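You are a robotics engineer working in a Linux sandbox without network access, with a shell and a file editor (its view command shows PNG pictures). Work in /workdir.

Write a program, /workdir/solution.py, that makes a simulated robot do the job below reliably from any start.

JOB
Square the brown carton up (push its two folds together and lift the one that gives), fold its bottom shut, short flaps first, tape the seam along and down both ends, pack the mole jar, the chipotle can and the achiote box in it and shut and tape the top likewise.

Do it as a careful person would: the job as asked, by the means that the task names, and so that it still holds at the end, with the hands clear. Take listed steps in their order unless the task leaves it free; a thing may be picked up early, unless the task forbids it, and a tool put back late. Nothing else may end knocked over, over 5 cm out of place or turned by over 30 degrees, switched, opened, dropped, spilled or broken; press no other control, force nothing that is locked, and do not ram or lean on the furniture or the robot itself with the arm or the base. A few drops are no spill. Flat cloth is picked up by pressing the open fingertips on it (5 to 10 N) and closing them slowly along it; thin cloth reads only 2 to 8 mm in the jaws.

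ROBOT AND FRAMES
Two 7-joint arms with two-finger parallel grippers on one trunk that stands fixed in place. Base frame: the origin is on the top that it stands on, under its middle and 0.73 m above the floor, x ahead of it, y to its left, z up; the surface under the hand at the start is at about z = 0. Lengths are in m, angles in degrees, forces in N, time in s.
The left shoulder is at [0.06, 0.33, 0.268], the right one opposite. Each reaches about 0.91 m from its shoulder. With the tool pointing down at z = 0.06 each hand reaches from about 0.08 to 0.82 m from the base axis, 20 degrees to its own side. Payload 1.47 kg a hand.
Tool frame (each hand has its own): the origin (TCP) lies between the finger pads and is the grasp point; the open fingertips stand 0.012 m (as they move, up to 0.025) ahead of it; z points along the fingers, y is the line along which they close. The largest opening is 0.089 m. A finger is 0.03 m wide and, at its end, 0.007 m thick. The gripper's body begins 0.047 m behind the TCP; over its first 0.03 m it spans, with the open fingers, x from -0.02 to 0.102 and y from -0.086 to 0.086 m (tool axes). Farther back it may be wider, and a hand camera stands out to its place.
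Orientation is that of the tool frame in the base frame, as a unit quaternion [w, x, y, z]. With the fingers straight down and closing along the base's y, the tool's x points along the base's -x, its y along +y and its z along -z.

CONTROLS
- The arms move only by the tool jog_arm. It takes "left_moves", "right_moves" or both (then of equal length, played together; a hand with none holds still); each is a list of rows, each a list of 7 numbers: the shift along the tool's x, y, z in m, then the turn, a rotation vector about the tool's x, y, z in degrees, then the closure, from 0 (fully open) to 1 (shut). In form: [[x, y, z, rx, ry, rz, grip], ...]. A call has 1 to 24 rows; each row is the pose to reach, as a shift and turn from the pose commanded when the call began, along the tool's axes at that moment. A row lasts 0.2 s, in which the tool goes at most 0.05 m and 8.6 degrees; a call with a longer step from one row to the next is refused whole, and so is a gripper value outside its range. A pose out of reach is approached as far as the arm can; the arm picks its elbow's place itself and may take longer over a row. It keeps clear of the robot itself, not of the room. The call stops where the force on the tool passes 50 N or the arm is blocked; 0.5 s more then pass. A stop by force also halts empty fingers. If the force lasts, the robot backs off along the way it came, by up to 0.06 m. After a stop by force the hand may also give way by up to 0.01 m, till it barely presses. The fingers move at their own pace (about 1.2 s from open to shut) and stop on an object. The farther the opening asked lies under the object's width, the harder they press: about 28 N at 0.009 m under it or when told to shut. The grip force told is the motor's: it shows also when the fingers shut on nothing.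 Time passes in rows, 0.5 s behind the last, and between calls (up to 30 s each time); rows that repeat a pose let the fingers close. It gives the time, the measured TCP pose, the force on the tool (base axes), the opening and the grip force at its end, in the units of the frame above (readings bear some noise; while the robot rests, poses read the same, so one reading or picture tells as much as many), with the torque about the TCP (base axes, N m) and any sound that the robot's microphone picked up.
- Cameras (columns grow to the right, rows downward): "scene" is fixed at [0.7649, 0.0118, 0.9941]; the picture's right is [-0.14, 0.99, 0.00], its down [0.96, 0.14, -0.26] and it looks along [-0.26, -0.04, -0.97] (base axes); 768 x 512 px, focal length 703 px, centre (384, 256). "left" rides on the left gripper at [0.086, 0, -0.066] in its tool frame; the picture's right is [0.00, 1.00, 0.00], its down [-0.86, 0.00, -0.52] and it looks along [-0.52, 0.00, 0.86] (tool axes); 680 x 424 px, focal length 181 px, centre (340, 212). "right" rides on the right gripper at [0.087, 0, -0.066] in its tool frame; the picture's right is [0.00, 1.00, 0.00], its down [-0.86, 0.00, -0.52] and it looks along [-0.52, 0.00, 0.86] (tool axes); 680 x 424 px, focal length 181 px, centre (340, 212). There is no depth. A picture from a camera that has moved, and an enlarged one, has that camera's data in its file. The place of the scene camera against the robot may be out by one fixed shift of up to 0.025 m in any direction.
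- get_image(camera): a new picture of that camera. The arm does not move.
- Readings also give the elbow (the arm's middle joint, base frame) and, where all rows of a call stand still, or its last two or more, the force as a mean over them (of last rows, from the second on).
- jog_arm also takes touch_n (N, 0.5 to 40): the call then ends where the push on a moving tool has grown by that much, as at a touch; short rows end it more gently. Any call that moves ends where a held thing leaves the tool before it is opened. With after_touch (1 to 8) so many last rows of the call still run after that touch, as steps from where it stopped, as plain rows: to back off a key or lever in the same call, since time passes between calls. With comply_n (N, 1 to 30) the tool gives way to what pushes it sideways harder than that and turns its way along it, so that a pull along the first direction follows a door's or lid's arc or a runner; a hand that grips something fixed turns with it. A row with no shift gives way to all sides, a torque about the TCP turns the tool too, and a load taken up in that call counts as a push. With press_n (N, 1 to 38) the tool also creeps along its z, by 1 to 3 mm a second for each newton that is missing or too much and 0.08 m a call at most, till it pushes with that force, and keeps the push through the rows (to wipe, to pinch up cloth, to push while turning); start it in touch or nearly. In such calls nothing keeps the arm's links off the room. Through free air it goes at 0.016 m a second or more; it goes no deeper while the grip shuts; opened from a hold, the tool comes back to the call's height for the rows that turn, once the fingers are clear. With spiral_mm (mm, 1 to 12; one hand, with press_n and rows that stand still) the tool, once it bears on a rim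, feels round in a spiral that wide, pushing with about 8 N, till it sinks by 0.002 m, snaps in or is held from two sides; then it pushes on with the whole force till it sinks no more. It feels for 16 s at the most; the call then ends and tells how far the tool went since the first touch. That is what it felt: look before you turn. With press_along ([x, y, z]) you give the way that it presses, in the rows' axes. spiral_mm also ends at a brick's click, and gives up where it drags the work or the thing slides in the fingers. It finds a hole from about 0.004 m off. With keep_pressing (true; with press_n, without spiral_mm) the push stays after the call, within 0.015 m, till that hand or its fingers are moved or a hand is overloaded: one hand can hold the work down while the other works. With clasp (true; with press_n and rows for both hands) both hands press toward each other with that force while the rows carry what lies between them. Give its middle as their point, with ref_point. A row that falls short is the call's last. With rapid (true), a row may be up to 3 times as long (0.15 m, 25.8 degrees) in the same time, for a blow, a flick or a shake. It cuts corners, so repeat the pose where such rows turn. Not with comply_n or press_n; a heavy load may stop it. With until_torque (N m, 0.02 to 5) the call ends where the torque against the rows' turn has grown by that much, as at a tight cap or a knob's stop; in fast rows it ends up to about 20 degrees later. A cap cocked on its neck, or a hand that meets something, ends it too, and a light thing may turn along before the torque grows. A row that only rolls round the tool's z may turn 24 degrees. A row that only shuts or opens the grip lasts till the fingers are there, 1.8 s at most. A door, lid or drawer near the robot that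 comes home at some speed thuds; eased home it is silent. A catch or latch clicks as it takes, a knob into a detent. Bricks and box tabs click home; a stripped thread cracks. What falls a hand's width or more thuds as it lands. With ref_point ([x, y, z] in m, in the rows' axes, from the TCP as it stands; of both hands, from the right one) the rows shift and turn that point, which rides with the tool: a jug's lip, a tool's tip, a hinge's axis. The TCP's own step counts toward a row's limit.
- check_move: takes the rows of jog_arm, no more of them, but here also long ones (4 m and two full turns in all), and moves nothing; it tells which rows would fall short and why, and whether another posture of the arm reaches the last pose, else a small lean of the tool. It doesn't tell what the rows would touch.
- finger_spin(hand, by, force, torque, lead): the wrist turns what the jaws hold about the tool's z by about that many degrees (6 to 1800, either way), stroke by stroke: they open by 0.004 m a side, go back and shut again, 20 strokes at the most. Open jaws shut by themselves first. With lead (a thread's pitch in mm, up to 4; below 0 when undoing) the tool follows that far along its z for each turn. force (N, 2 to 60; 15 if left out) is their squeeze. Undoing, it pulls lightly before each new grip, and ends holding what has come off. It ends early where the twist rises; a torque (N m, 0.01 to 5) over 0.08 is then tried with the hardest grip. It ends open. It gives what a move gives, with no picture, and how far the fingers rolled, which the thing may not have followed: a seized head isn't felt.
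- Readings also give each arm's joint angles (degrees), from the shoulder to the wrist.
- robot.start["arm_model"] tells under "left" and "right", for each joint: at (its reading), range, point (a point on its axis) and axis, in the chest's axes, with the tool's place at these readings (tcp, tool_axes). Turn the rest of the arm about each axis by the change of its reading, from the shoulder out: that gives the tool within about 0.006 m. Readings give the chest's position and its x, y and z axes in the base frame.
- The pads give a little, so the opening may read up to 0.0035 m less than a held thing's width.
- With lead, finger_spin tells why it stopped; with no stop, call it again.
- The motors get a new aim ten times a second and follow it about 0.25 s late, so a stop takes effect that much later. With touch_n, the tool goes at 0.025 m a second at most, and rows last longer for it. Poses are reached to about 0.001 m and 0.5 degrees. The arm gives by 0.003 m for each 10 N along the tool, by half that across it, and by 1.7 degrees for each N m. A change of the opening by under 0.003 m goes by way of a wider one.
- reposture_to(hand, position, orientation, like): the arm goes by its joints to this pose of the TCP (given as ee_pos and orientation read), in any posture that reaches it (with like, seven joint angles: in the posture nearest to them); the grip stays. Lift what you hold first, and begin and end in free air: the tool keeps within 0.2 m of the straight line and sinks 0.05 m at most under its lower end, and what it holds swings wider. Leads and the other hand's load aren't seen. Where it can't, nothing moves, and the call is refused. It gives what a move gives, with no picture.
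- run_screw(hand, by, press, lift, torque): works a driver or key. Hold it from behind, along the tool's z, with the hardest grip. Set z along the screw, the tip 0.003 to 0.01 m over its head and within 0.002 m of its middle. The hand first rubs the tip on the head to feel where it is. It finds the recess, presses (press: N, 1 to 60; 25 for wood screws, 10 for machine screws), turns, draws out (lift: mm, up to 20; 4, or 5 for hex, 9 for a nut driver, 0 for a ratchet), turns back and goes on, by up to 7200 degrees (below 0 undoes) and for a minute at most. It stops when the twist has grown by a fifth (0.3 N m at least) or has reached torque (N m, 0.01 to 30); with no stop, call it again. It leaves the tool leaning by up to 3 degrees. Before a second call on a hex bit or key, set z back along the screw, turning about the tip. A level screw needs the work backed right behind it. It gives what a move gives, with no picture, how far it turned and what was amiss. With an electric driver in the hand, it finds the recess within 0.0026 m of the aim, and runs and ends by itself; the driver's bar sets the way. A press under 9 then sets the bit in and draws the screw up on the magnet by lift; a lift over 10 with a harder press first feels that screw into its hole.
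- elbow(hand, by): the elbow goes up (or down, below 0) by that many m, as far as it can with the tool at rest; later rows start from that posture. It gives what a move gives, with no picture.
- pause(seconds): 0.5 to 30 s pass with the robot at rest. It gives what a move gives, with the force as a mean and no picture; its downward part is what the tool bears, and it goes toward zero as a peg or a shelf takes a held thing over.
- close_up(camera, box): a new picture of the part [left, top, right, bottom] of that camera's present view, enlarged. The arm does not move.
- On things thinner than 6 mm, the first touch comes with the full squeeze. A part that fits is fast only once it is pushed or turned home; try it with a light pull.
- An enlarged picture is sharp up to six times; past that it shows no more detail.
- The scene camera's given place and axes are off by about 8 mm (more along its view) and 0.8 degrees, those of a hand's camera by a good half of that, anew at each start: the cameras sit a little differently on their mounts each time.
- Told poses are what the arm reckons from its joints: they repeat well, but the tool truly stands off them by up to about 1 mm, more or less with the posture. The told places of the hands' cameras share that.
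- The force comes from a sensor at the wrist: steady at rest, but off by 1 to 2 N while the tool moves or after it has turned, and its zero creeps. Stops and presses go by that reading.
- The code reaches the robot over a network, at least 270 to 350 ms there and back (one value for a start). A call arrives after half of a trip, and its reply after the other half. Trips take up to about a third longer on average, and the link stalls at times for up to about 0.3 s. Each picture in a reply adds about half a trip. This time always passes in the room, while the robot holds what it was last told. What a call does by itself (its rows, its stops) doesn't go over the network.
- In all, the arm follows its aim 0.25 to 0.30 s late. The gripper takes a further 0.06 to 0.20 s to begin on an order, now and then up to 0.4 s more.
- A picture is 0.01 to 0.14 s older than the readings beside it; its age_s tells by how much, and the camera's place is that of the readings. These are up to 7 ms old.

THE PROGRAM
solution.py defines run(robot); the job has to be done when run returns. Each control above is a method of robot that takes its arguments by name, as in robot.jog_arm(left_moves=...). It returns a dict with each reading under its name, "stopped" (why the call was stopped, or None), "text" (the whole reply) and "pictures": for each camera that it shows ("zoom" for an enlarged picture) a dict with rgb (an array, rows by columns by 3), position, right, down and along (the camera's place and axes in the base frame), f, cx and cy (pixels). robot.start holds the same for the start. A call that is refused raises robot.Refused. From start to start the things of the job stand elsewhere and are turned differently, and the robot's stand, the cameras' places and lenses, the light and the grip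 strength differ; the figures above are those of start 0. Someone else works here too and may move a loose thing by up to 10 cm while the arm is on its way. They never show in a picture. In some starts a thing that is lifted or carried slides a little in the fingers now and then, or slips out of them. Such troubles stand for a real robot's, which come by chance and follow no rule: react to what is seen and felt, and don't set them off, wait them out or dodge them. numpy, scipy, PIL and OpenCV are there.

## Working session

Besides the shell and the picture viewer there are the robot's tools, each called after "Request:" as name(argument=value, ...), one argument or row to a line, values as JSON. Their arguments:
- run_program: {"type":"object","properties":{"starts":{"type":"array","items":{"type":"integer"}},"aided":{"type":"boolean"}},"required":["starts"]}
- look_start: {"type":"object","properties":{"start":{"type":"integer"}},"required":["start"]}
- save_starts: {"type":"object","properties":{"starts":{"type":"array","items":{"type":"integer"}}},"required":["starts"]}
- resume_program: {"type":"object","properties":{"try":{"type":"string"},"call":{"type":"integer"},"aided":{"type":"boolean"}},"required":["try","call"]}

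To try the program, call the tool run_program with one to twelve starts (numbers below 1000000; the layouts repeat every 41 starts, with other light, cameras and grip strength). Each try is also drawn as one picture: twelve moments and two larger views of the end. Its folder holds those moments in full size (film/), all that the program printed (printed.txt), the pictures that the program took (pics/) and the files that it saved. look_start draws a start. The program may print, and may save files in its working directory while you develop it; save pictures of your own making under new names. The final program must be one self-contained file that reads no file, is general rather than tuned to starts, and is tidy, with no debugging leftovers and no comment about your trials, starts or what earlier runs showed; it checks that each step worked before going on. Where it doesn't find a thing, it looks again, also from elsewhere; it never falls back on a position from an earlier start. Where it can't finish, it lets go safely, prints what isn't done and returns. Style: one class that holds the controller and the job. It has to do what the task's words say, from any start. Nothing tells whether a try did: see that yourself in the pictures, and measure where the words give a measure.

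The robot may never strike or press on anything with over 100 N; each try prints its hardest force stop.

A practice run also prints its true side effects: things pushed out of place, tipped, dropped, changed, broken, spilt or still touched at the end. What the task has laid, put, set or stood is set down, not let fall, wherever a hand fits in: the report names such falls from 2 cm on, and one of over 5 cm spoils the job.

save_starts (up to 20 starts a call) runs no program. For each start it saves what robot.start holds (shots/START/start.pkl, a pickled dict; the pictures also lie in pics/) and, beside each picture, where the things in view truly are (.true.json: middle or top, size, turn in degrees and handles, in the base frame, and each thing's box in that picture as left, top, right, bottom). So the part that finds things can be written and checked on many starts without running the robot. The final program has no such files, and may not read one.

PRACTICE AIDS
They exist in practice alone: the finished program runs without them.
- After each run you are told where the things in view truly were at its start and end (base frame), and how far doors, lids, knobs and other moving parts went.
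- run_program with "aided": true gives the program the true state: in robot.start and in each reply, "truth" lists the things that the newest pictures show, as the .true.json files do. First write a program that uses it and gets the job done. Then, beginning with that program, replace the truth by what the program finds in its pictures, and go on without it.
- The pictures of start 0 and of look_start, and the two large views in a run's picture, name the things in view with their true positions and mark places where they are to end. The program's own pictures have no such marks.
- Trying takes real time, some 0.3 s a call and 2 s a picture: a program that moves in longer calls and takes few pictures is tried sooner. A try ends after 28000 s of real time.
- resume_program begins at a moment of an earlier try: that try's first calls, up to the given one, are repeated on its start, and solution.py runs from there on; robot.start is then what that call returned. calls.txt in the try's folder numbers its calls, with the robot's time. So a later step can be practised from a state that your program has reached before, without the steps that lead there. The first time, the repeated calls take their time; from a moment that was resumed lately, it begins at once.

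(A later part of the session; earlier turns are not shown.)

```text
truly, at the start (base frame, m): mole jar middle [0.545, 0.305, 0.038], turned -69.0 degrees; brown carton inside top [0.606, -0.166, 0.089], turned 91.0 degrees; chipotle can middle [0.451, 0.287, 0.027], turned -87.0 degrees; achiote box middle [0.358, 0.269, 0.019], turned -75.0 degrees; aluminum tray middle [0.451, 0.287, 0.007], turned -79.0 degrees; carton leaflet middle [0.243, -0.103, 0.133], turned 86.0 degrees; brown carton back top flap middle [0.465, 0.001, 0.012], turned to 0.0 degrees (shut 90.0, open 0.0); dial middle [0.36, 0.56, 0.218], turned to 0.0 degrees (shut 0.0, open 355.0); brown carton front top flap middle [0.468, -0.169, 0.002], turned to 0.0 degrees (shut 90.0, open 0.0); kitchen timer middle [0.36, 0.56, 0.187], turned 80.0 degrees; brown carton left top flap middle [0.472, -0.204, 0.009], turned to 0.0 degrees (shut 90.0, open 0.0); brown carton back wall middle [0.558, 0.003, 0.012], turned to 178.0 degrees (shut 90.0, open 0.0); brown carton left wall middle [0.562, -0.202, 0.009], turned to 2.0 degrees (shut 90.0, open 0.0); brown carton back bottom flap middle [0.652, 0.005, 0.012], turned to 0.0 degrees (shut 90.0, open 0.0); brown carton left bottom flap middle [0.652, -0.201, 0.009], turned to 0.0 degrees (shut 90.0, open 0.0); brown carton front bottom flap middle [0.656, -0.165, 0.002], turned to 0.0 degrees (shut 90.0, open 0.0)
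truly, at the end (base frame, m): brown carton middle [0.375, -0.219, 0.052], turned 93.0 degrees; brown carton left top flap middle [0.465, -0.29, 0.099], turned to 89.8 degrees (shut 90.0, open 0.0); brown carton back top flap middle [0.505, -0.206, 0.103], turned to 90.0 degrees (shut 90.0, open 0.0); brown carton front top flap middle [0.418, -0.216, 0.103], turned to 90.1 degrees (shut 90.0, open 0.0); brown carton left wall middle [0.469, -0.333, 0.052], turned to 88.1 degrees (shut 90.0, open 0.0); brown carton right top flap middle [0.458, -0.132, 0.099], turned to 90.7 degrees (shut 90.0, open 0.0); brown carton back wall middle [0.548, -0.203, 0.052], turned to 91.9 degrees (shut 90.0, open 0.0); aluminum tray middle [0.451, 0.287, 0.007], turned -79.0 degrees; red tape gun middle [0.507, -0.507, 0.029], turned 173.0 degrees; brown carton right wall middle [0.454, -0.089, 0.052], turned to 88.1 degrees (shut 90.0, open 0.0); carton leaflet middle [0.243, -0.103, 0.133], turned 86.0 degrees; dial middle [0.36, 0.56, 0.218], turned to 0.0 degrees (shut 0.0, open 355.0); kitchen timer middle [0.36, 0.56, 0.187], turned 80.0 degrees
truly, parts that move: brown carton back top flap turns from 90 (shut) to 0 (open) degrees: 0 at the start, -1.1 to 90.3 on the way, 90 at the end; dial turns from 0 (shut) to 355 (open) degrees: 0 at the start, 0 to 0 on the way, 0 at the end; brown carton front top flap turns from 90 (shut) to 0 (open) degrees: 0 at the start, -0.1 to 90.1 on the way, 90.1 at the end; brown carton left top flap turns from 90 (shut) to 0 (open) degrees: 0 at the start, 0 to 147.8 on the way, 89.8 at the end; brown carton back wall turns from 90 (shut) to 0 (open) degrees: 178 at the start, 45 to 178 on the way, 91.9 at the end; brown carton left wall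 turns from 90 (shut) to 0 (open) degrees: 2 at the start, 2 to 135.1 on the way, 88.1 at the end; brown carton back bottom flap turns from 90 (shut) to 0 (open) degrees: 0 at the start, 0 to 90.3 on the way, 90 at the end; brown carton left bottom flap turns from 90 (shut) to 0 (open) degrees: 0 at the start, 0 to 148.9 on the way, 89.7 at the end
Trying to tape the second half of the top seam: the tape gun has slipped from the fingers.
The carton is packed, and taped shut at the bottom and the top.

start 14204: the program ran to its end; ended at 1163 s after 628 calls; force stops 0; side effects: none; picture: runs/068_start14204/film.png
truly, at the start (base frame, m): mole jar middle [0.622, 0.324, 0.038], turned -62.0 degrees; brown carton inside top [0.629, -0.102, 0.089], turned 123.0 degrees; chipotle can middle [0.532, 0.294, 0.027], turned -80.0 degrees; achiote box middle [0.442, 0.264, 0.019], turned -68.0 degrees; brown carton back top flap middle [0.421, -0.033, 0.012], turned to 0.0 degrees (shut 90.0, open 0.0); brown carton front top flap middle [0.512, -0.176, 0.002], turned to 0.0 degrees (shut 90.0, open 0.0); brown carton left top flap middle [0.534, -0.204, 0.009], turned to 0.0 degrees (shut 90.0, open 0.0); brown carton back wall middle [0.5, 0.017, 0.012], turned to 178.0 degrees (shut 90.0, open 0.0); brown carton left wall middle [0.61, -0.155, 0.009], turned to 2.0 degrees (shut 90.0, open 0.0); carton leaflet middle [0.214, 0.013, 0.133], turned 85.0 degrees; brown carton back bottom flap middle [0.579, 0.068, 0.012], turned to 0.0 degrees (shut 90.0, open 0.0); brown carton front bottom flap middle [0.67, -0.075, 0.002], turned to 0.0 degrees (shut 90.0, open 0.0); brown carton left bottom flap middle [0.686, -0.107, 0.009], turned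 to 0.0 degrees (shut 90.0, open 0.0); red tape gun middle [0.59, -0.431, 0.029], turned 169.0 degrees; aluminum tray middle [0.532, 0.294, 0.007], turned -72.0 degrees; dial middle [0.41, 0.61, 0.218], turned to 0.0 degrees (shut 0.0, open 355.0)
truly, at the end (base frame, m): brown carton middle [0.455, 0.02, 0.052], turned 95.0 degrees; brown carton right top flap middle [0.536, 0.109, 0.099], turned to 90.0 degrees (shut 90.0, open 0.0); brown carton front top flap middle [0.498, 0.024, 0.103], turned to 90.2 degrees (shut 90.0, open 0.0); brown carton back top flap middle [0.584, 0.037, 0.103], turned to 90.0 degrees (shut 90.0, open 0.0); brown carton right wall middle [0.531, 0.152, 0.052], turned to 88.2 degrees (shut 90.0, open 0.0); brown carton left top flap middle [0.547, -0.048, 0.099], turned to 90.9 degrees (shut 90.0, open 0.0); brown carton back wall middle [0.627, 0.04, 0.052], turned to 91.8 degrees (shut 90.0, open 0.0); red tape gun middle [0.589, -0.444, 0.029], turned 171.0 degrees; aluminum tray middle [0.532, 0.294, 0.007], turned -72.0 degrees; brown carton left wall middle [0.552, -0.091, 0.052], turned to 88.2 degrees (shut 90.0, open 0.0); carton leaflet middle [0.214, 0.013, 0.133], turned 85.0 degrees
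truly, parts that move: brown carton back top flap turns from 90 (shut) to 0 (open) degrees: 0 at the start, -1.4 to 90.3 on the way, 90 at the end; brown carton front top flap turns from 90 (shut) to 0 (open) degrees: 0 at the start, -0.9 to 90.3 on the way, 90.2 at the end; brown carton left top flap turns from 90 (shut) to 0 (open) degrees: 0 at the start, 0 to 149.6 on the way, 90.9 at the end; brown carton back wall turns from 90 (shut) to 0 (open) degrees: 178 at the start, 45 to 178 on the way, 91.8 at the end; brown carton left wall turns from 90 (shut) to 0 (open) degrees: 2 at the start, 2 to 135.1 on the way, 88.2 at the end; brown carton back bottom flap turns from 90 (shut) to 0 (open) degrees: 0 at the start, 0 to 90.3 on the way, 90 at the end; brown carton front bottom flap turns from 90 (shut) to 0 (open) degrees: 0 at the start, 0 to 90.3 on the way, 90 at the end; brown carton left bottom flap turns from 90 (shut) to 0 (open) degrees: 0 at the start, 0 to 150.4 on the way, 89.7 at the end
The carton is packed, and taped shut at the bottom and the top.

start 469700: the program ran to its end; ended at 1186 s after 621 calls; force stops 0; side effects: none; picture: runs/068_start469700/film.png
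truly, at the start (base frame, m): mole jar middle [0.583, 0.303, 0.038], turned -56.0 degrees; brown carton inside top [0.569, -0.19, 0.089], turned 65.0 degrees; chipotle can middle [0.496, 0.265, 0.027], turned -74.0 degrees; achiote box middle [0.409, 0.227, 0.019], turned -62.0 degrees; brown carton left top flap middle [0.432, -0.165, 0.009], turned to 0.0 degrees (shut 90.0, open 0.0); brown carton left wall middle [0.514, -0.203, 0.009], turned to 2.0 degrees (shut 90.0, open 0.0); brown carton back top flap middle [0.515, 0.023, 0.012], turned to 0.0 degrees (shut 90.0, open 0.0); aluminum tray middle [0.496, 0.265, 0.007], turned -66.0 degrees; carton leaflet middle [0.254, -0.122, 0.133], turned 91.0 degrees; brown carton front top flap middle [0.443, -0.131, 0.002], turned to 0.0 degrees (shut 90.0, open 0.0); brown carton left bottom flap middle [0.595, -0.241, 0.009], turned to 0.0 degrees (shut 90.0, open 0.0); brown carton front bottom flap middle [0.613, -0.21, 0.002], turned to 0.0 degrees (shut 90.0, open 0.0); brown carton back wall middle [0.6, -0.017, 0.012], turned to 178.0 degrees (shut 90.0, open 0.0); red tape gun middle [0.551, -0.452, 0.029], turned -165.0 degrees; brown carton right bottom flap middle [0.696, -0.023, 0.005], turned to -0.0 degrees (shut 90.0, open 0.0); brown carton back bottom flap middle [0.685, -0.056, 0.012], turned to 0.0 degrees (shut 90.0, open 0.0)
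truly, at the end (base frame, m): brown carton middle [0.399, -0.142, 0.052], turned 102.0 degrees; brown carton left top flap middle [0.499, -0.197, 0.098], turned to 91.0 degrees (shut 90.0, open 0.0); brown carton left wall middle [0.51, -0.239, 0.052], turned to 87.9 degrees (shut 90.0, open 0.0); brown carton front top flap middle [0.442, -0.132, 0.103], turned to 90.1 degrees (shut 90.0, open 0.0); brown carton right top flap middle [0.468, -0.043, 0.099], turned to 90.6 degrees (shut 90.0, open 0.0); brown carton back top flap middle [0.525, -0.108, 0.103], turned to 90.0 degrees (shut 90.0, open 0.0); brown carton right wall middle [0.457, -0.001, 0.052], turned to 87.9 degrees (shut 90.0, open 0.0); red tape gun middle [0.554, -0.459, 0.029], turned -165.0 degrees; aluminum tray middle [0.496, 0.265, 0.007], turned -66.0 degrees; brown carton back wall middle [0.568, -0.098, 0.052], turned to 92.1 degrees (shut 90.0, open 0.0); carton leaflet middle [0.254, -0.122, 0.133], turned 91.0 degrees; kitchen timer middle [0.41, 0.56, 0.187], turned 80.0 degrees
truly, parts that move: brown carton left top flap turns from 90 (shut) to 0 (open) degrees: 0 at the start, 0 to 149.7 on the way, 91 at the end; brown carton left wall turns from 90 (shut) to 0 (open) degrees: 2 at the start, 2 to 135.1 on the way, 87.9 at the end; brown carton back top flap turns from 90 (shut) to 0 (open) degrees: 0 at the start, -1.4 to 90.3 on the way, 90 at the end; brown carton front top flap turns from 90 (shut) to 0 (open) degrees: 0 at the start, -0.9 to 90.3 on the way, 90.1 at the end; brown carton left bottom flap turns from 90 (shut) to 0 (open) degrees: 0 at the start, 0 to 149 on the way, 89.7 at the end; brown carton front bottom flap turns from 90 (shut) to 0 (open) degrees: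 0 at the start, 0 to 90.2 on the way, 90 at the end; brown carton back wall turns from 90 (shut) to 0 (open) degrees: 178 at the start, 45 to 178 on the way, 92.1 at the end; brown carton right bottom flap turns from 90 (shut) to 0 (open) degrees: -0 at the start, -0 to 148.8 on the way, 89.7 at the end
The carton is packed, and taped shut at the bottom and the top.
```

View /workdir/runs/068_start192090/film.png

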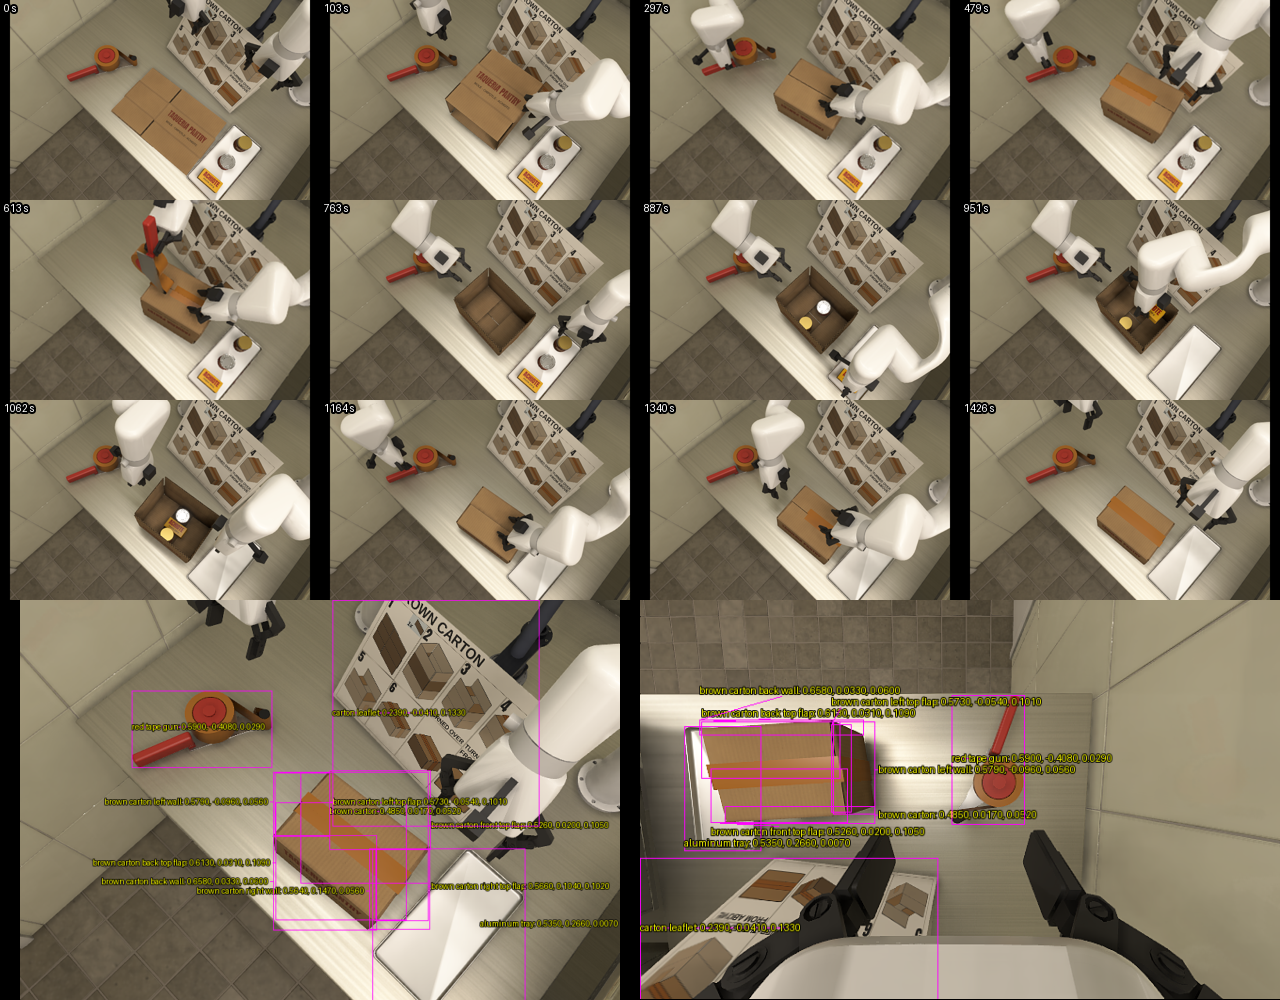

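```bash
cd /workdir; cat /tmp/dry_all.txt | cut -c1-260; ls runs/068_start192090 runs/068_start192090/film; ls runs/068_start192090/pics | grep png | tr '\n' ' '; python3 -c "print([s%41 for s in [772990, 422553, 484361, 482950, 868120, 148037, 192090, 760044, 601882, 46481, 14204, 469700]])"
```

```text
0: cpu 53 (0.51 -0.10 95) <10> (0.51 -0.10 95) <10> (0.48 -0.10 102) <10> (0.53 -0.10 95) <17>
1: cpu 30 (0.53 0.00 95) <12> (0.53 0.00 95) <12> (0.54 0.00 95) <14> (0.54 0.00 95) <13>
2: cpu 34 (0.54 -0.01 95) <10> (0.54 -0.01 95) <10> (0.57 0.03 95) <10> (0.57 0.03 95) <10>
3: cpu 32 (0.53 -0.00 95) <14> (0.54 -0.03 95) <14> (0.54 -0.03 95) <10> (0.54 -0.03 95) <14>
4: cpu 49 (0.51 -0.06 95) <14> (0.46 -0.09 95) <13> (0.48 -0.12 102) <10>
   [18] reach -0.25 left leaflet gap 0.066 ball 14 slack -3 haste 20 [32 67 -7 27 22 91 73]; TROUBLE the left arm has no room to work ['turn_round', 'set_for_tape', 'swivel', 'carry', 'approach'] (0.48 -0.12 102) <10>
5: cpu 45 (0.51 -0.04 95) <16> (0.52 -0.03 95) <12> (0.57 0.03 95) <10> (0.57 0.03 95) <10>
6: cpu 37 (0.50 -0.06 95) <10> (0.45 -0.12 95) <15> (0.46 -0.15 102) <10> (0.46 -0.15 102) <10>
7: cpu 47 (0.50 -0.15 95) <10> (0.50 -0.15 95) <10> (0.61 0.00 102) <10> (0.61 0.00 102) <10>
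8: cpu 41 (0.55 -0.01 95) <10> (0.55 -0.01 95) <12> (0.54 -0.07 102) <23> (0.56 -0.10 95) <15>
9: cpu 51 (0.45 -0.15 95) <13> (0.45 -0.15 95) <18> (0.45 -0.18 102) <10> (0.45 -0.18 102) <10>
10: cpu 37 (0.45 -0.12 95) <14> (0.45 -0.12 95) <14> (0.47 -0.15 102) <10> (0.47 -0.15 102) <10>
11: cpu 56 (0.56 -0.16 102) <10> (0.56 -0.16 102) <10> (0.64 0.00 102) <10> (0.64 0.00 102) <10>
12: cpu 45 (0.48 -0.12 95) <15> (0.48 -0.12 95) <15> (0.59 -0.03 102) <10> (0.59 -0.03 102) <10>
13: cpu 53 (0.52 -0.06 95) <12> (0.52 -0.06 95) <12>
   [11] reach 0.1 left carton gap 0.062 ball 17 slack 5 haste 11 [ 15 -9 -2 126 -4 47 -170] (0.47 -0.21 95) <10>
   [18] reach 0.12 left leaflet gap 0.017 ball 14 slack 6 haste 17 [-62 -28 111 123 25 33 169] (0.47 -0.21 95) <10>
14: cpu 34 (0.51 -0.03 95) <12> (0.51 -0.03 95) <10> (0.54 0.00 95) <10> (0.54 0.00 95) <10>
15: cpu 36 (0.50 -0.06 95) <14> (0.50 -0.06 95) <14> (0.46 -0.21 95) <10> (0.47 -0.15 102) <10>
16: cpu 65 (0.55 0.00 95) <10> (0.55 0.00 95) <10> (0.58 0.04 95) <10> (0.58 0.04 95) <10>
multiprocessing.pool.RemoteTraceback: 
"""
Traceback (most recent call last):
  File "/workdir/dev/dry.py", line 77, in one
    try: f(); bad=False; break
         ~^^
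  File "/tmp/dry_src_12.py", line 1208, in square
    if self.pose["carton"][3] > 81:
       ~~~~~~~~~~~~~~~~~~~^^^
IndexError: index 3 is out of bounds for axis 0 with size 3
"""

The above exception was the direct cause of the following exception:

Traceback (most recent call last):
  File "/workdir/dev/dry.py", line 90, in <module>
    for o in Pool(2).imap(one,[(s,last) for s in starts]): print(o,flush=True)
             ~~~~~~~~~~~~^^^^^^^^^^^^^^^^^^^^^^^^^^^^^^^^
IndexError: index 3 is out of bounds for axis 0 with size 3
runs/068_start192090:
calls.txt
film
film.png
pics
printed.txt
solution.py

runs/068_start192090/film:
00_0s.png
01_103s.png
02_297s.png
03_479s.png
04_613s.png
05_763s.png
06_887s.png
07_951s.png
08_1062s.png
09_1164s.png
10_1340s.png
11_1426s.png
000_left.png 000_right.png 000_scene.png 008_scene.png 009_left.png 010_right.png 014_scene.png 015_left.png 016_right.png 032_scene.png 033_left.png 034_right.png 055_scene.png 056_left.png 057_right.png 066_scene.png 067_left.png 068_right.png 078_scene.png 079_left.png 080_right.png 091_scene.png 092_left.png 093_right.png 106_scene.png 107_left.png 108_right.png 128_scene.png 129_left.png 130_right.png 145_scene.png 146_left.png 147_right.png 150_scene.png 151_right.png 155_right.png 162_scene.png 163_left.png 164_right.png 167_scene.png 168_right.png 172_right.png 182_scene.png 183_left.png 184_right.png 187_scene.png 188_right.png 192_right.png 195_right.png 216_scene.png 217_left.png 218_right.png 221_scene.png 222_right.png 226_right.png 240_scene.png 241_right.png 254_scene.png 255_left.png 256_right.png 260_scene.png 261_right.png 265_right.png 275_scene.png 276_left.png 277_right.png 281_scene.png 282_left.png 283_right.png 294_scene.png 295_left.png 296_right.png 315_scene.png 316_left.png 317_right.png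 327_scene.png 328_left.png 329_right.png 336_scene.png 337_right.png 341_right.png 344_right.png 373_scene.png 374_left.png 375_right.png 379_scene.png 380_left.png 381_right.png 396_scene.png 397_left.png 398_right.png 406_scene.png 407_left.png 408_right.png 418_scene.png 419_left.png 420_right.png 428_scene.png 429_left.png 430_right.png 436_scene.png 437_left.png 443_scene.png 444_left.png 445_right.png 453_scene.png 454_left.png 455_right.png 461_scene.png 462_left.png 468_scene.png 469_left.png 470_right.png 478_scene.png 479_left.png 480_right.png 486_scene.png 487_left.png 494_scene.png 495_left.png 496_right.png 499_scene.png 500_left.png 506_scene.png 507_left.png 508_right.png 522_scene.png 523_left.png 524_right.png 527_scene.png 528_left.png 534_scene.png 535_left.png 536_right.png 544_scene.png 545_left.png 546_right.png 564_scene.png 565_left.png 566_right.png 575_scene.png 576_left.png 577_right.png 594_scene.png 595_left.png 596_right.png 607_scene.png 608_left.png 609_right.png 626_scene.png 627_left.png 628_right.png 641_scene.png 642_left.png 643_right.png 646_scene.png 647_right.png 651_right.png 654_right.png 681_scene.png 682_left.png 683_right.png 690_scene.png 691_left.png 692_right.png 707_scene.png 708_left.png 709_right.png 725_scene.png 726_left.png 727_right.png 740_scene.png 741_left.png 742_right.png 749_scene.png 750_right.png 754_right.png 757_right.png 781_scene.png 782_left.png 783_right.png [17, 7, 28, 11, 27, 27, 5, 27, 2, 28, 18, 4]
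```

```bash
cd /workdir && sed -n 205,235p runs/068_start192090/calls.txt | cut -c1-140; cat mont.py; ls dev
```

```text
205 402.4 s jog_arm
206 404.0 s jog_arm
207 405.5 s jog_arm
208 407.6 s reposture_to
209 408.6 s jog_arm
210 408.9 s get_image
211 409.4 s get_image
212 412.6 s jog_arm
213 417.1 s jog_arm
214 419.0 s jog_arm
215 424.4 s jog_arm
216 429.7 s jog_arm
217 434.8 s jog_arm
218 437.5 s jog_arm
219 438.9 s jog_arm
220 440.1 s reposture_to
221 443.1 s reposture_to
222 445.6 s jog_arm
223 445.9 s get_image
224 446.3 s get_image
225 446.8 s get_image
226 450.5 s reposture_to
227 452.9 s reposture_to
228 454.6 s jog_arm
229 454.9 s get_image
230 455.4 s get_image
231 457.4 s jog_arm
232 461.9 s jog_arm
233 463.8 s jog_arm
234 464.1 s get_image
235 466.5 s jog_arm
import sys
from PIL import Image,ImageDraw
def mont(files,cols,w,out='/tmp/m.png'):
    ims=[Image.open(f).convert('RGB') for f in files]
    h=int(w*2/3); rows=(len(ims)+cols-1)//cols
    W=Image.new('RGB',(cols*w,rows*h))
    for i,(im,f) in enumerate(zip(ims,files)):
        s=min(w/im.width,h/im.height); im=im.resize((int(im.width*s),int(im.height*s)),Image.LANCZOS)
        ImageDraw.Draw(im).text((3,3),f.split('/')[-1],fill=(255,255,0))
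        W.paste(im,((i%cols)*w,(i//cols)*h))
    W.save(out)
if __name__=='__main__': mont(sys.argv[3:],int(sys.argv[1]),int(sys.argv[2]))
__pycache__
cartest.py
common.py
dropsim.py
dry.py
dry17.py
drystate.py
drystates
ed.py
exp_drop.py
exp_flip.py
exp_fold.py
exp_long.py
exp_square.py
exp_stand.py
exp_tape.py
goodtest.py
gunlog.py
gunpath.py
gunpics.py
gunview.py
harness.py
ikcmp.py
inhand.py
leftlog.py
lib.py
lietest.py
lint.py
lk.py
mock.py
overlay.py
probe.py
raiselog.py
refind.py
relook.py
riskview.py
rolls.py
study.py
swings.py
tapeview.py
tiltstudy.py
vtest.py
why.py
```

```bash
cd /workdir && cat > dev/verify.py <<'E'
"""verify.py RUN [starts]: bottom seam (scene, right), goods (left), top seam (scene, right) of final-build tries -> /tmp/v0.png..."""
import sys,glob,os
from PIL import Image,ImageDraw
rows=[]
for d in sorted(glob.glob('/workdir/runs/%s_*'%sys.argv[1])):
    if sys.argv[2:] and not any(d.endswith(s) for s in sys.argv[2:]): continue
    F=sorted(glob.glob(d+'/pics/*.png'),key=lambda f:int(os.path.basename(f).split('_')[0])); G=[]; last=-9
    for f in F:
        n,c=os.path.basename(f)[:-4].split('_'); n=int(n)
        if n>last+1 or c in G[-1]: G.append({})
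        G[-1][c]=f; last=n
    K=[''.join(sorted(c[0] for c in g)) for g in G]
    if 'ls' not in K: continue
    a=K.index('ls'); b=len(K)-1-K[::-1].index('ls')
    s=[i for i in range(2,len(K)) if K[i-2:i+1]==['r','r','lrs']]
    bo=max(i for i in s if i<a); rs=[i for i in range(b,len(K)) if K[i]=='rs']
    g=min(rs[0]-4,len(K)-1) if rs else min(b+2,len(K)-1)
    rows.append((d.split('start')[1],[G[bo]['scene'],G[bo]['right'],G[g].get('left'),G[-1].get('scene'),G[-1].get('right')]))
w,h=380,245
for k in range(0,len(rows),6):
    R=rows[k:k+6]; W=Image.new('RGB',(5*w,len(R)*h))
    for j,(n,fs) in enumerate(R):
        for i,f in enumerate(fs):
            if not f: continue
            im=Image.open(f).convert('RGB')
            im=im.crop((130,60,640,400)) if 'scene' in f else im.crop((110,30,570,330))
            im=im.resize((w,h),Image.LANCZOS); ImageDraw.Draw(im).text((3,3),n+' '+os.path.basename(f),fill=(255,255,0)); W.paste(im,(i*w,j*h))
    W.save('/tmp/v%d.png'%(k//6))
E
python3 dev/verify.py 068; ls /tmp/v?.png
```

```text
/tmp/v0.png
/tmp/v1.png
```

View /tmp/v0.png

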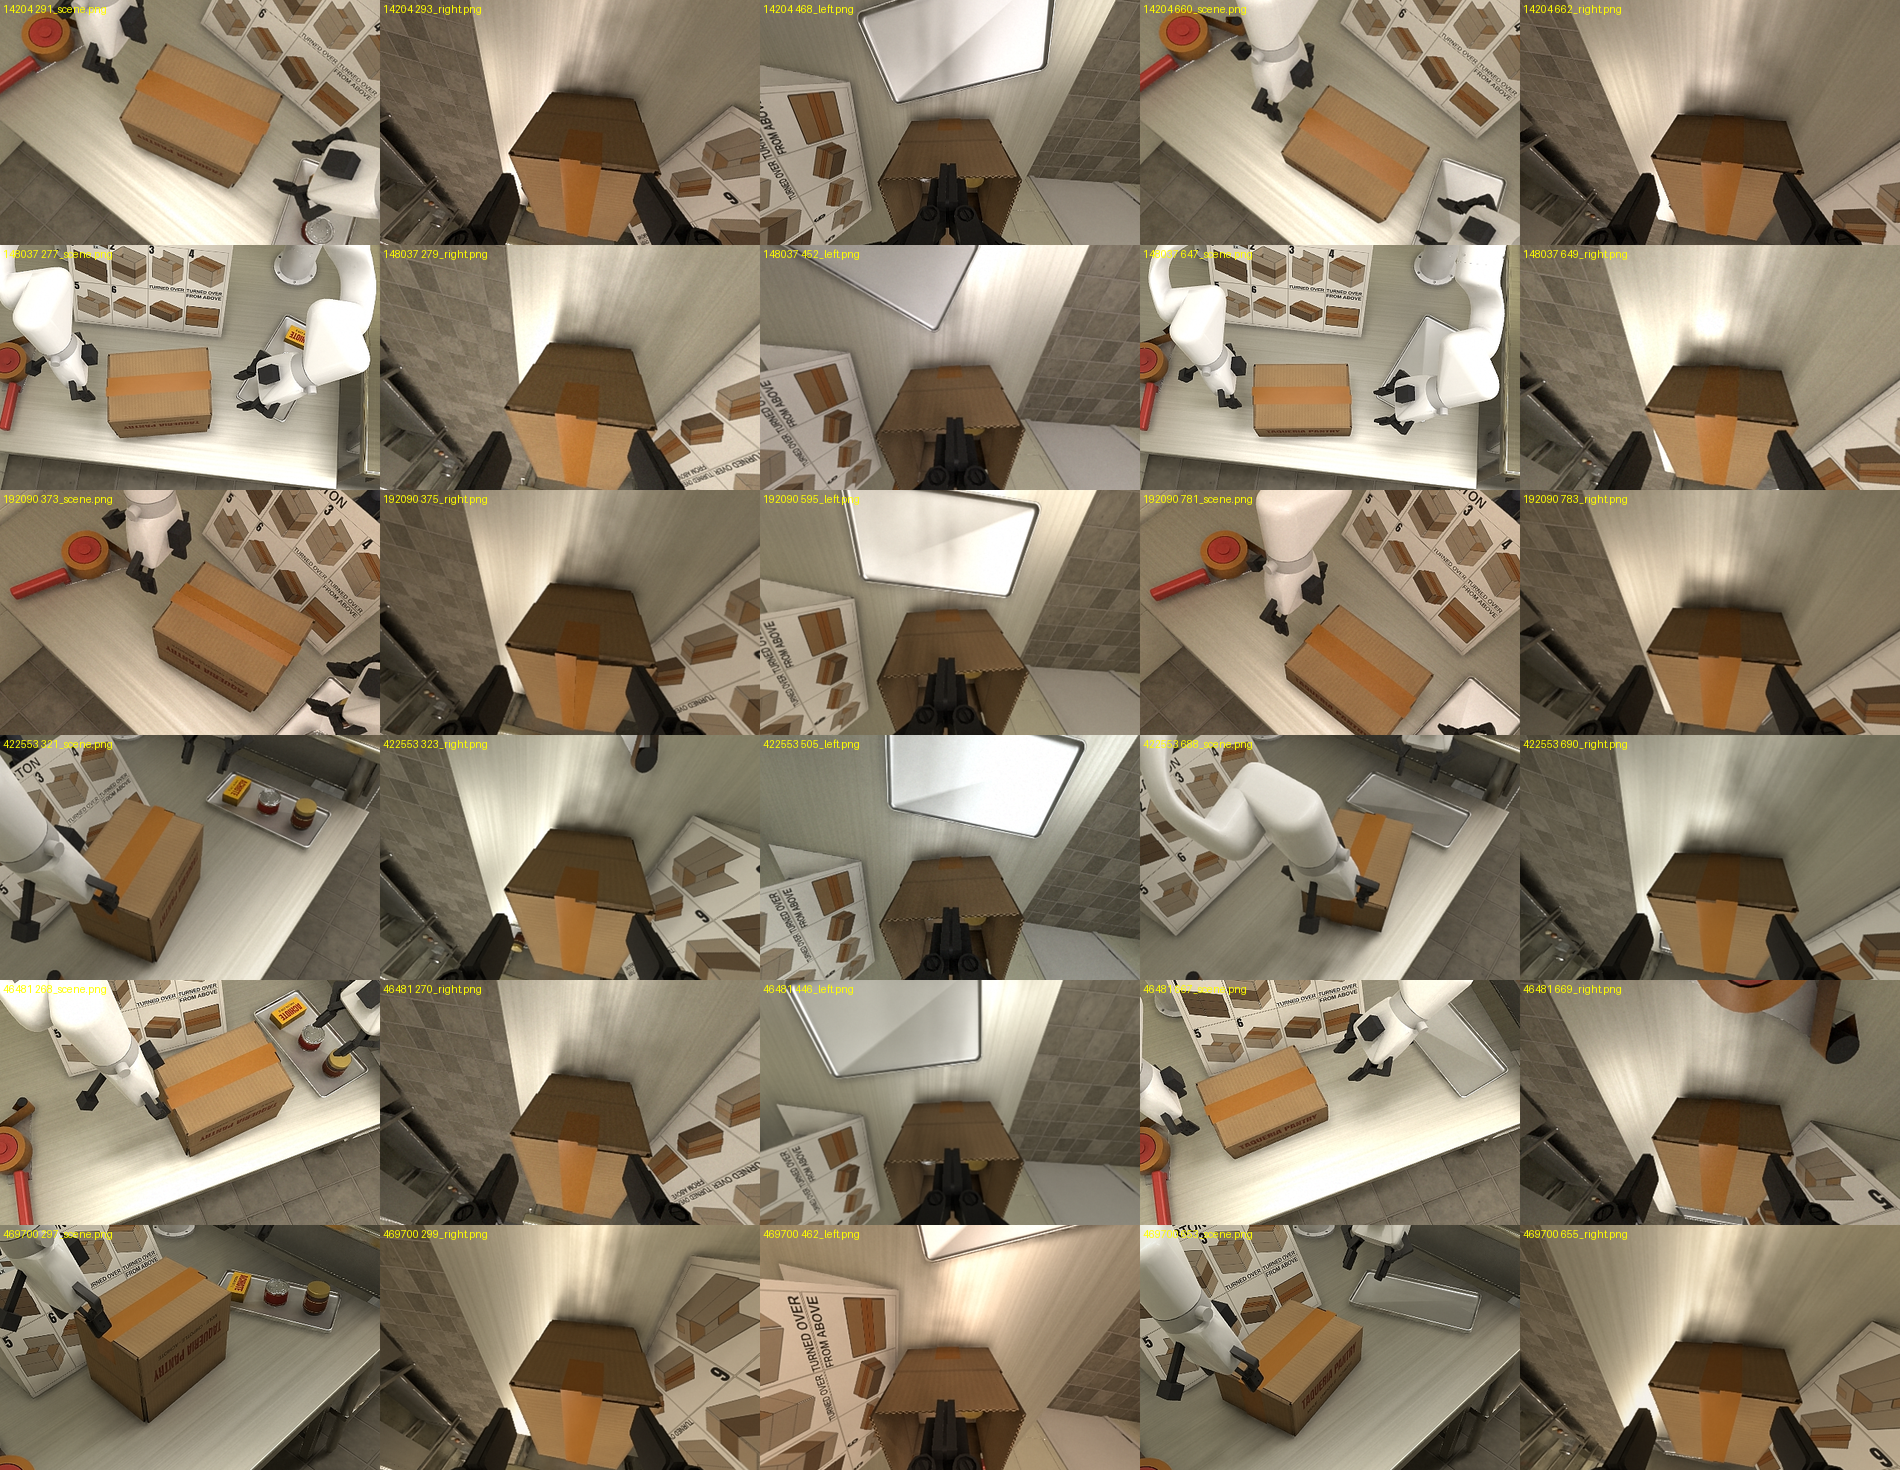

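View /tmp/v1.png

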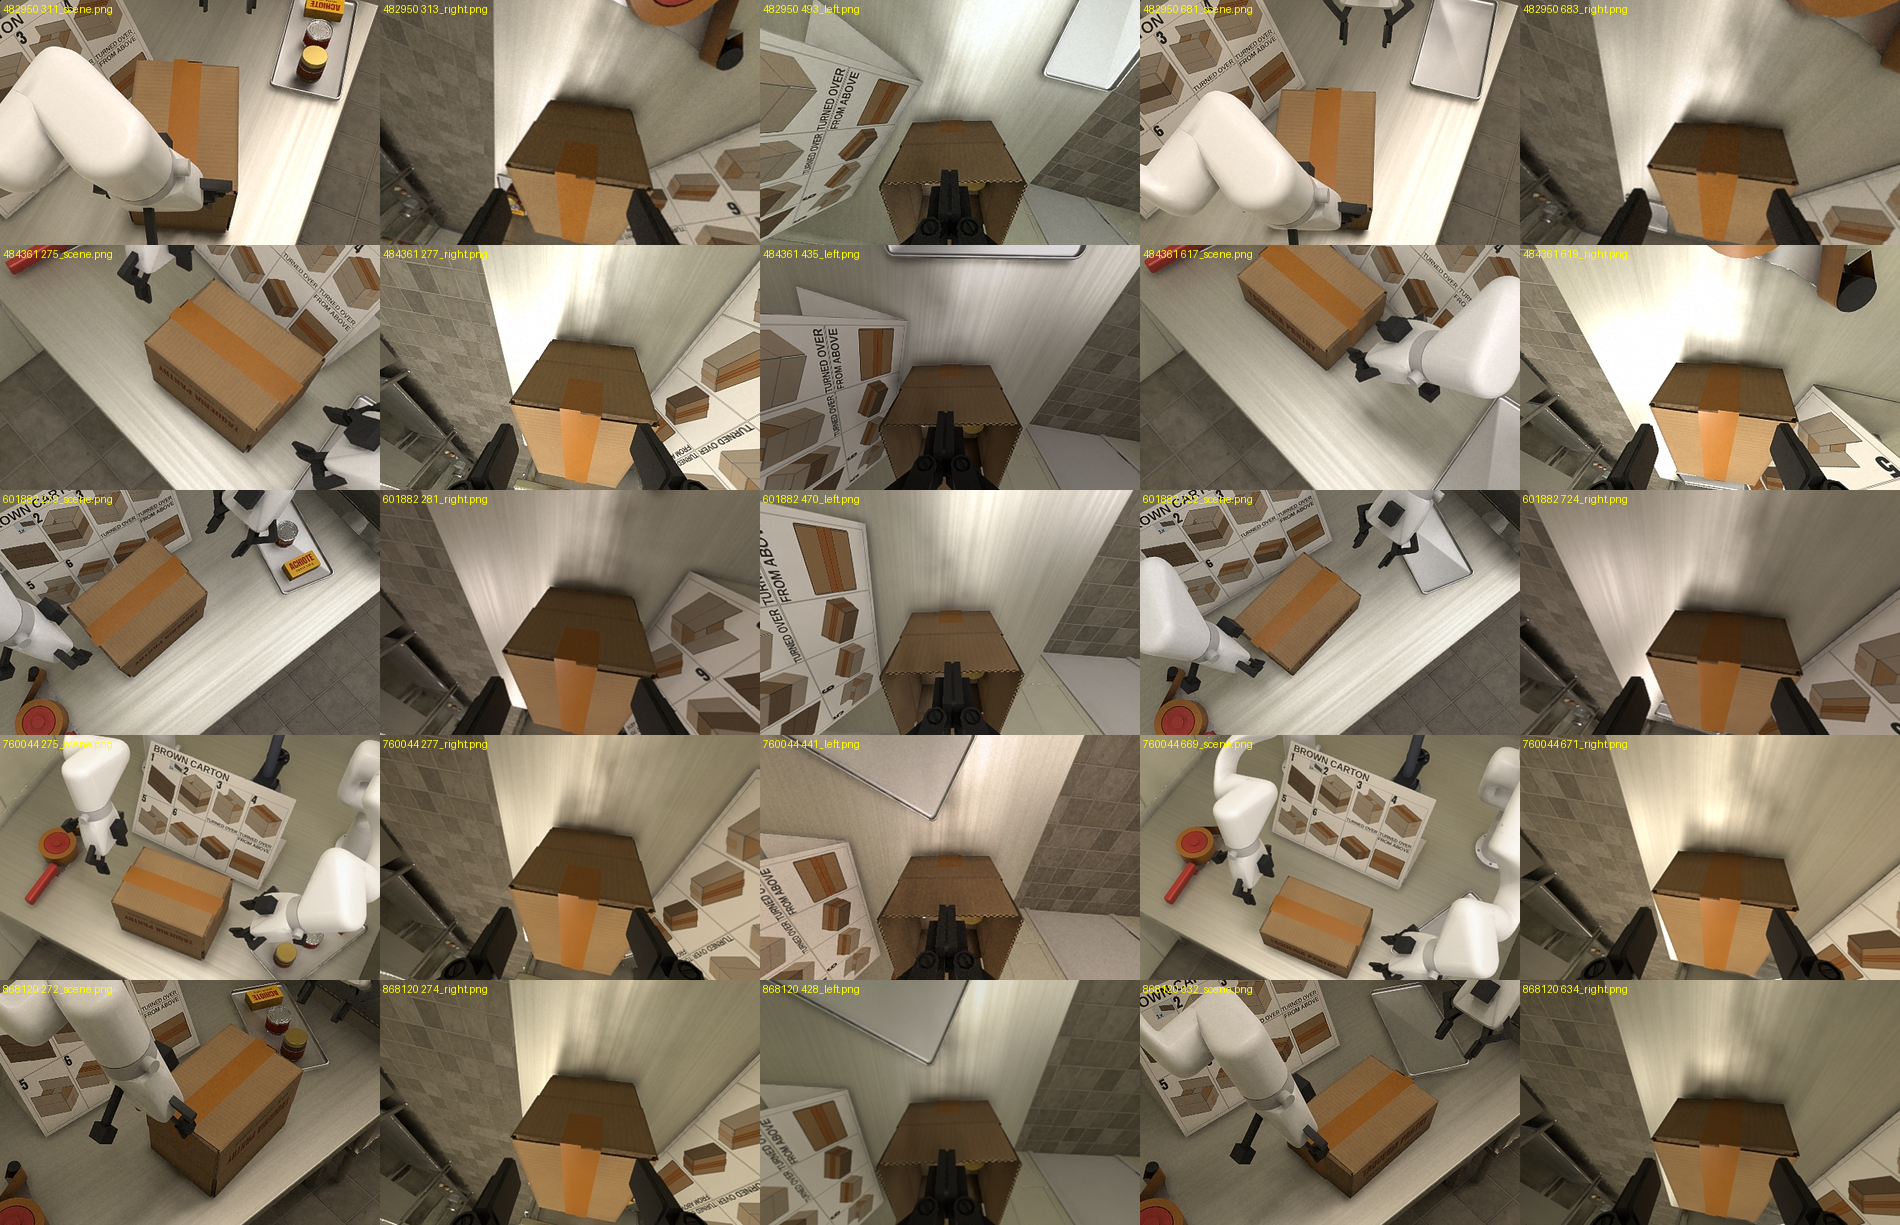

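```bash
cd /workdir
cat dev/dry17.py | head -30; ls -d runs/*start17 runs/*start38 runs/*start4117 runs/*start4138 2>/dev/null; python3 mont.py 2 768 shots/17/*scene.png shots/38/*scene.png 2>/dev/null || ls shots/17
```

```text
import sys; sys.path.insert(0,'/workdir/dev')
import dry
from dry import *
import mock
from scipy.spatial.transform import Rotation as Rot
G=Rot.from_euler('z',45,degrees=True).as_matrix()
old=pickle.load
def load_(f):
    S=old(f)
    if isinstance(S,dict) and 'arm_model' in S:
        for h,m in S['arm_model'].items():
            if h in('left','right'):
                for k in ('point','axis','tcp','tool_axes'): m[k]=(np.array(m[k])@G).tolist()
    return S
pickle.load=load_
t0=dry.true
def true_(ns,s):
    o={n:np.r_[(np.r_[p[:2],0]@G)[:2],p[2]-45] for n,p in t0(ns,s).items()}; o["carton"]=np.array(eval(sys.argv[1])); return o
dry.true=true_
print(true_(load(),17))
print(dry.one((17,99)))
runs/057_start17
runs/057_start38
pics
start.pkl
```

```bash
cd /workdir && python3 mont.py 3 640 shots/17/pics/*scene.png runs/068_start772990/pics/0{0,1}[1-9]_left.png  runs/068_start772990/pics/0{0,1}[1-9]_right.png 2>/dev/null; ls runs/068_start772990/pics runs/057_start38/pics | tr '\n' ' '; A=($(ls runs/068_start772990/pics/*.png)); B=($(ls runs/057_start38/pics/*.png)); python3 mont.py 3 640 ${A[2]} ${A[4]} ${A[5]} ${B[2]} ${B[4]} ${B[5]}; cat runs/057_start38/printed.txt | cut -c1-200 | head; cat runs/057_start38/out.txt | cut -c1-160 | head -40; python3 - <<'E'
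import tab
for n,t in tab.truth(38).items():
    if 'flap' not in n: print(n,t)
E
```

```text
runs/057_start38/pics: 000_left.json 000_left.png 000_right.json 000_right.png 000_scene.json 000_scene.png 008_scene.json 008_scene.png 009_left.json 009_left.png 010_right.json 010_right.png 011_left.json 011_left.png 013_right.json 013_right.png 014_scene.json 014_scene.png 019_scene.json 019_scene.png 020_left.json 020_left.png 021_right.json 021_right.png 022_left.json 022_left.png 023_right.json 023_right.png 024_scene.json 024_scene.png 029_scene.json 029_scene.png 030_left.json 030_left.png 031_right.json 031_right.png 032_left.json 032_left.png 033_right.json 033_right.png 034_scene.json 034_scene.png 039_scene.json 039_scene.png 040_left.json 040_left.png 041_right.json 041_right.png 042_left.json 042_left.png 043_right.json 043_right.png 044_scene.json 044_scene.png 049_scene.json 049_scene.png 050_left.json 050_left.png 051_right.json 051_right.png  runs/068_start772990/pics: 000_left.json 000_left.png 000_right.json 000_right.png 000_scene.json 000_scene.png 010_scene.json 010_scene.png 011_left.json 011_left.png 012_right.json 012_right.png 013_scene.json 013_scene.png 014_left.json 014_left.png 015_right.json 015_right.png 016_scene.json 016_scene.png 017_left.json 017_left.png 018_right.json 018_right.png 019_scene.json 019_scene.png 020_left.json 020_left.png 021_right.json 021_right.png 022_scene.json 022_scene.png 023_left.json 023_left.png 024_right.json 024_right.png [0] call 8: the leaflet is not to be seen ()
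[0] call 17: the flat carton is not to be seen ()
[0] call 26: the flat carton is not to be seen ()
[0] call 35: the flat carton is not to be seen ()
[0] call 44: the flat carton is not to be seen ()
last step 0
== 0 find the things call 0 t=0
 see carton 0.632 -0.116 82 q0.25 
 see leaflet 0.410 0.192 -47 q0.05 
swing right [ -1.   3.   2. 111.  -0.  66.   1.] [ 10.3   3.6  -9.5 110.8   0.7  65.8   0.7] None
 see carton 0.672 -0.125 86 q0.55 err 44 -3 5.1
 see carton 0.683 -0.131 262 q0.72 err 55 -9 1.0
 see leaflet 0.521 0.110 46 q0.05 
Trying to find the things: the leaflet is not to be seen.
TROUBLE 8 
 see carton 0.684 -0.130 83 q0.73 err 56 -8 1.7
 see leaflet 0.445 0.176 49 q0.04 
 see carton 0.684 -0.130 83 q0.32 err 57 -8 1.9
Trying to find the things: the flat carton is not to be seen.
TROUBLE 17 
 see carton 0.685 -0.129 83 q0.32 err 57 -7 1.8
 see leaflet 0.469 0.025 -10 q0.04 
 see carton 0.684 -0.130 83 q0.39 err 57 -8 1.8
Trying to find the things: the flat carton is not to be seen.
TROUBLE 26 
 see carton 0.684 -0.130 83 q0.39 err 57 -8 1.8
 see leaflet 0.376 -0.018 58 q0.06 
 see carton 0.678 -0.130 82 q0.29 err 50 -8 0.5
Trying to find the things: the flat carton is not to be seen.
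TROUBLE 35 
 see carton 0.677 -0.130 82 q0.29 err 50 -8 0.6
 see leaflet 0.445 0.041 10 q0.03 
 see carton 0.685 -0.129 83 q0.32 err 57 -7 2.0
Trying to find the things: the flat carton is not to be seen.
TROUBLE 44 
Not done: find the things; square the carton; stand it bottom up; set the carton straight to shut its bottom; fold the short bottom flaps; fold the long bottom 
mole jar {'name': 'mole jar', 'centre': [0.375, 0.198, 0.038], 'size': [0.054, 0.054, 0.068], 'yaw': 141.0, 'tilt': 0, 'foot_top_z': [0.004, 0.072], 'box': [525, 203, 567, 259]}
brown carton inside {'name': 'brown carton inside', 'top': [0.659, -0.213, 0.089], 'size': [0.228, 0.158], 'yaw': 81.0}
chipotle can {'name': 'chipotle can', 'centre': [0.447, 0.26, 0.027], 'size': [0.056, 0.056, 0.046], 'yaw': 123.0, 'tilt': 0, 'foot_top_z': [0.004, 0.05], 'box': [569, 246, 616, 296]}
achiote box {'name': 'achiote box', 'centre': [0.519, 0.322, 0.019], 'size': [0.085, 0.045, 0.03], 'yaw': 135.0, 'tilt': 0, 'foot_top_z': [0.004, 0.034], 'box': [609, 284, 678, 344]}
carton leaflet {'name': 'carton leaflet', 'centre': [0.4, -0.097, 0.083], 'size': [0.42, 0.193, 0.265], 'yaw': 148.0, 'tilt': 100, 'foot_top_z': [-0.04, 0.206], 'box': [192, 103, 503, 369]}
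aluminum tray {'name': 'aluminum tray', 'centre': [0.447, 0.26, 0.007], 'size': [0.15, 0.3, 0.014], 'yaw': 131.0, 'tilt': 0, 'foot_top_z': [0.0, 0.014], 'box': [485, 219, 707, 368]}
brown carton left wall {'name': 'brown carton left wall', 'centre': [0.609, -0.241, 0.009], 'moves': 'turns', 'axis': [0.99, -0.16, 0.0], 'pivot': [0.622, -0.157, 0.01], 'now': 2.0, 'shut_open': [90.0, 0.0], 'box': [148, 302, 294, 374]}
brown carton back wall {'name': 'brown carton back wall', 'centre': [0.641, -0.038, 0.012], 'moves': 'turns', 'axis': [0.99, -0.16, 0.0], 'pivot': [0.66, 0.08, 0.01], 'now': 178.0, 'shut_open': [90.0, 0.0], 'box': [267, 319, 471, 417]}
red tape gun {'name': 'red tape gun', 'centre': [0.621, -0.495, 0.029], 'size': [0.307, 0.125, 0.058], 'yaw': 166.0, 'tilt': 0, 'foot_top_z': [0.0, 0.058], 'handles': [[0.716, -0.501, 0.029]], 'box': [0, 242, 139, 382]}
```

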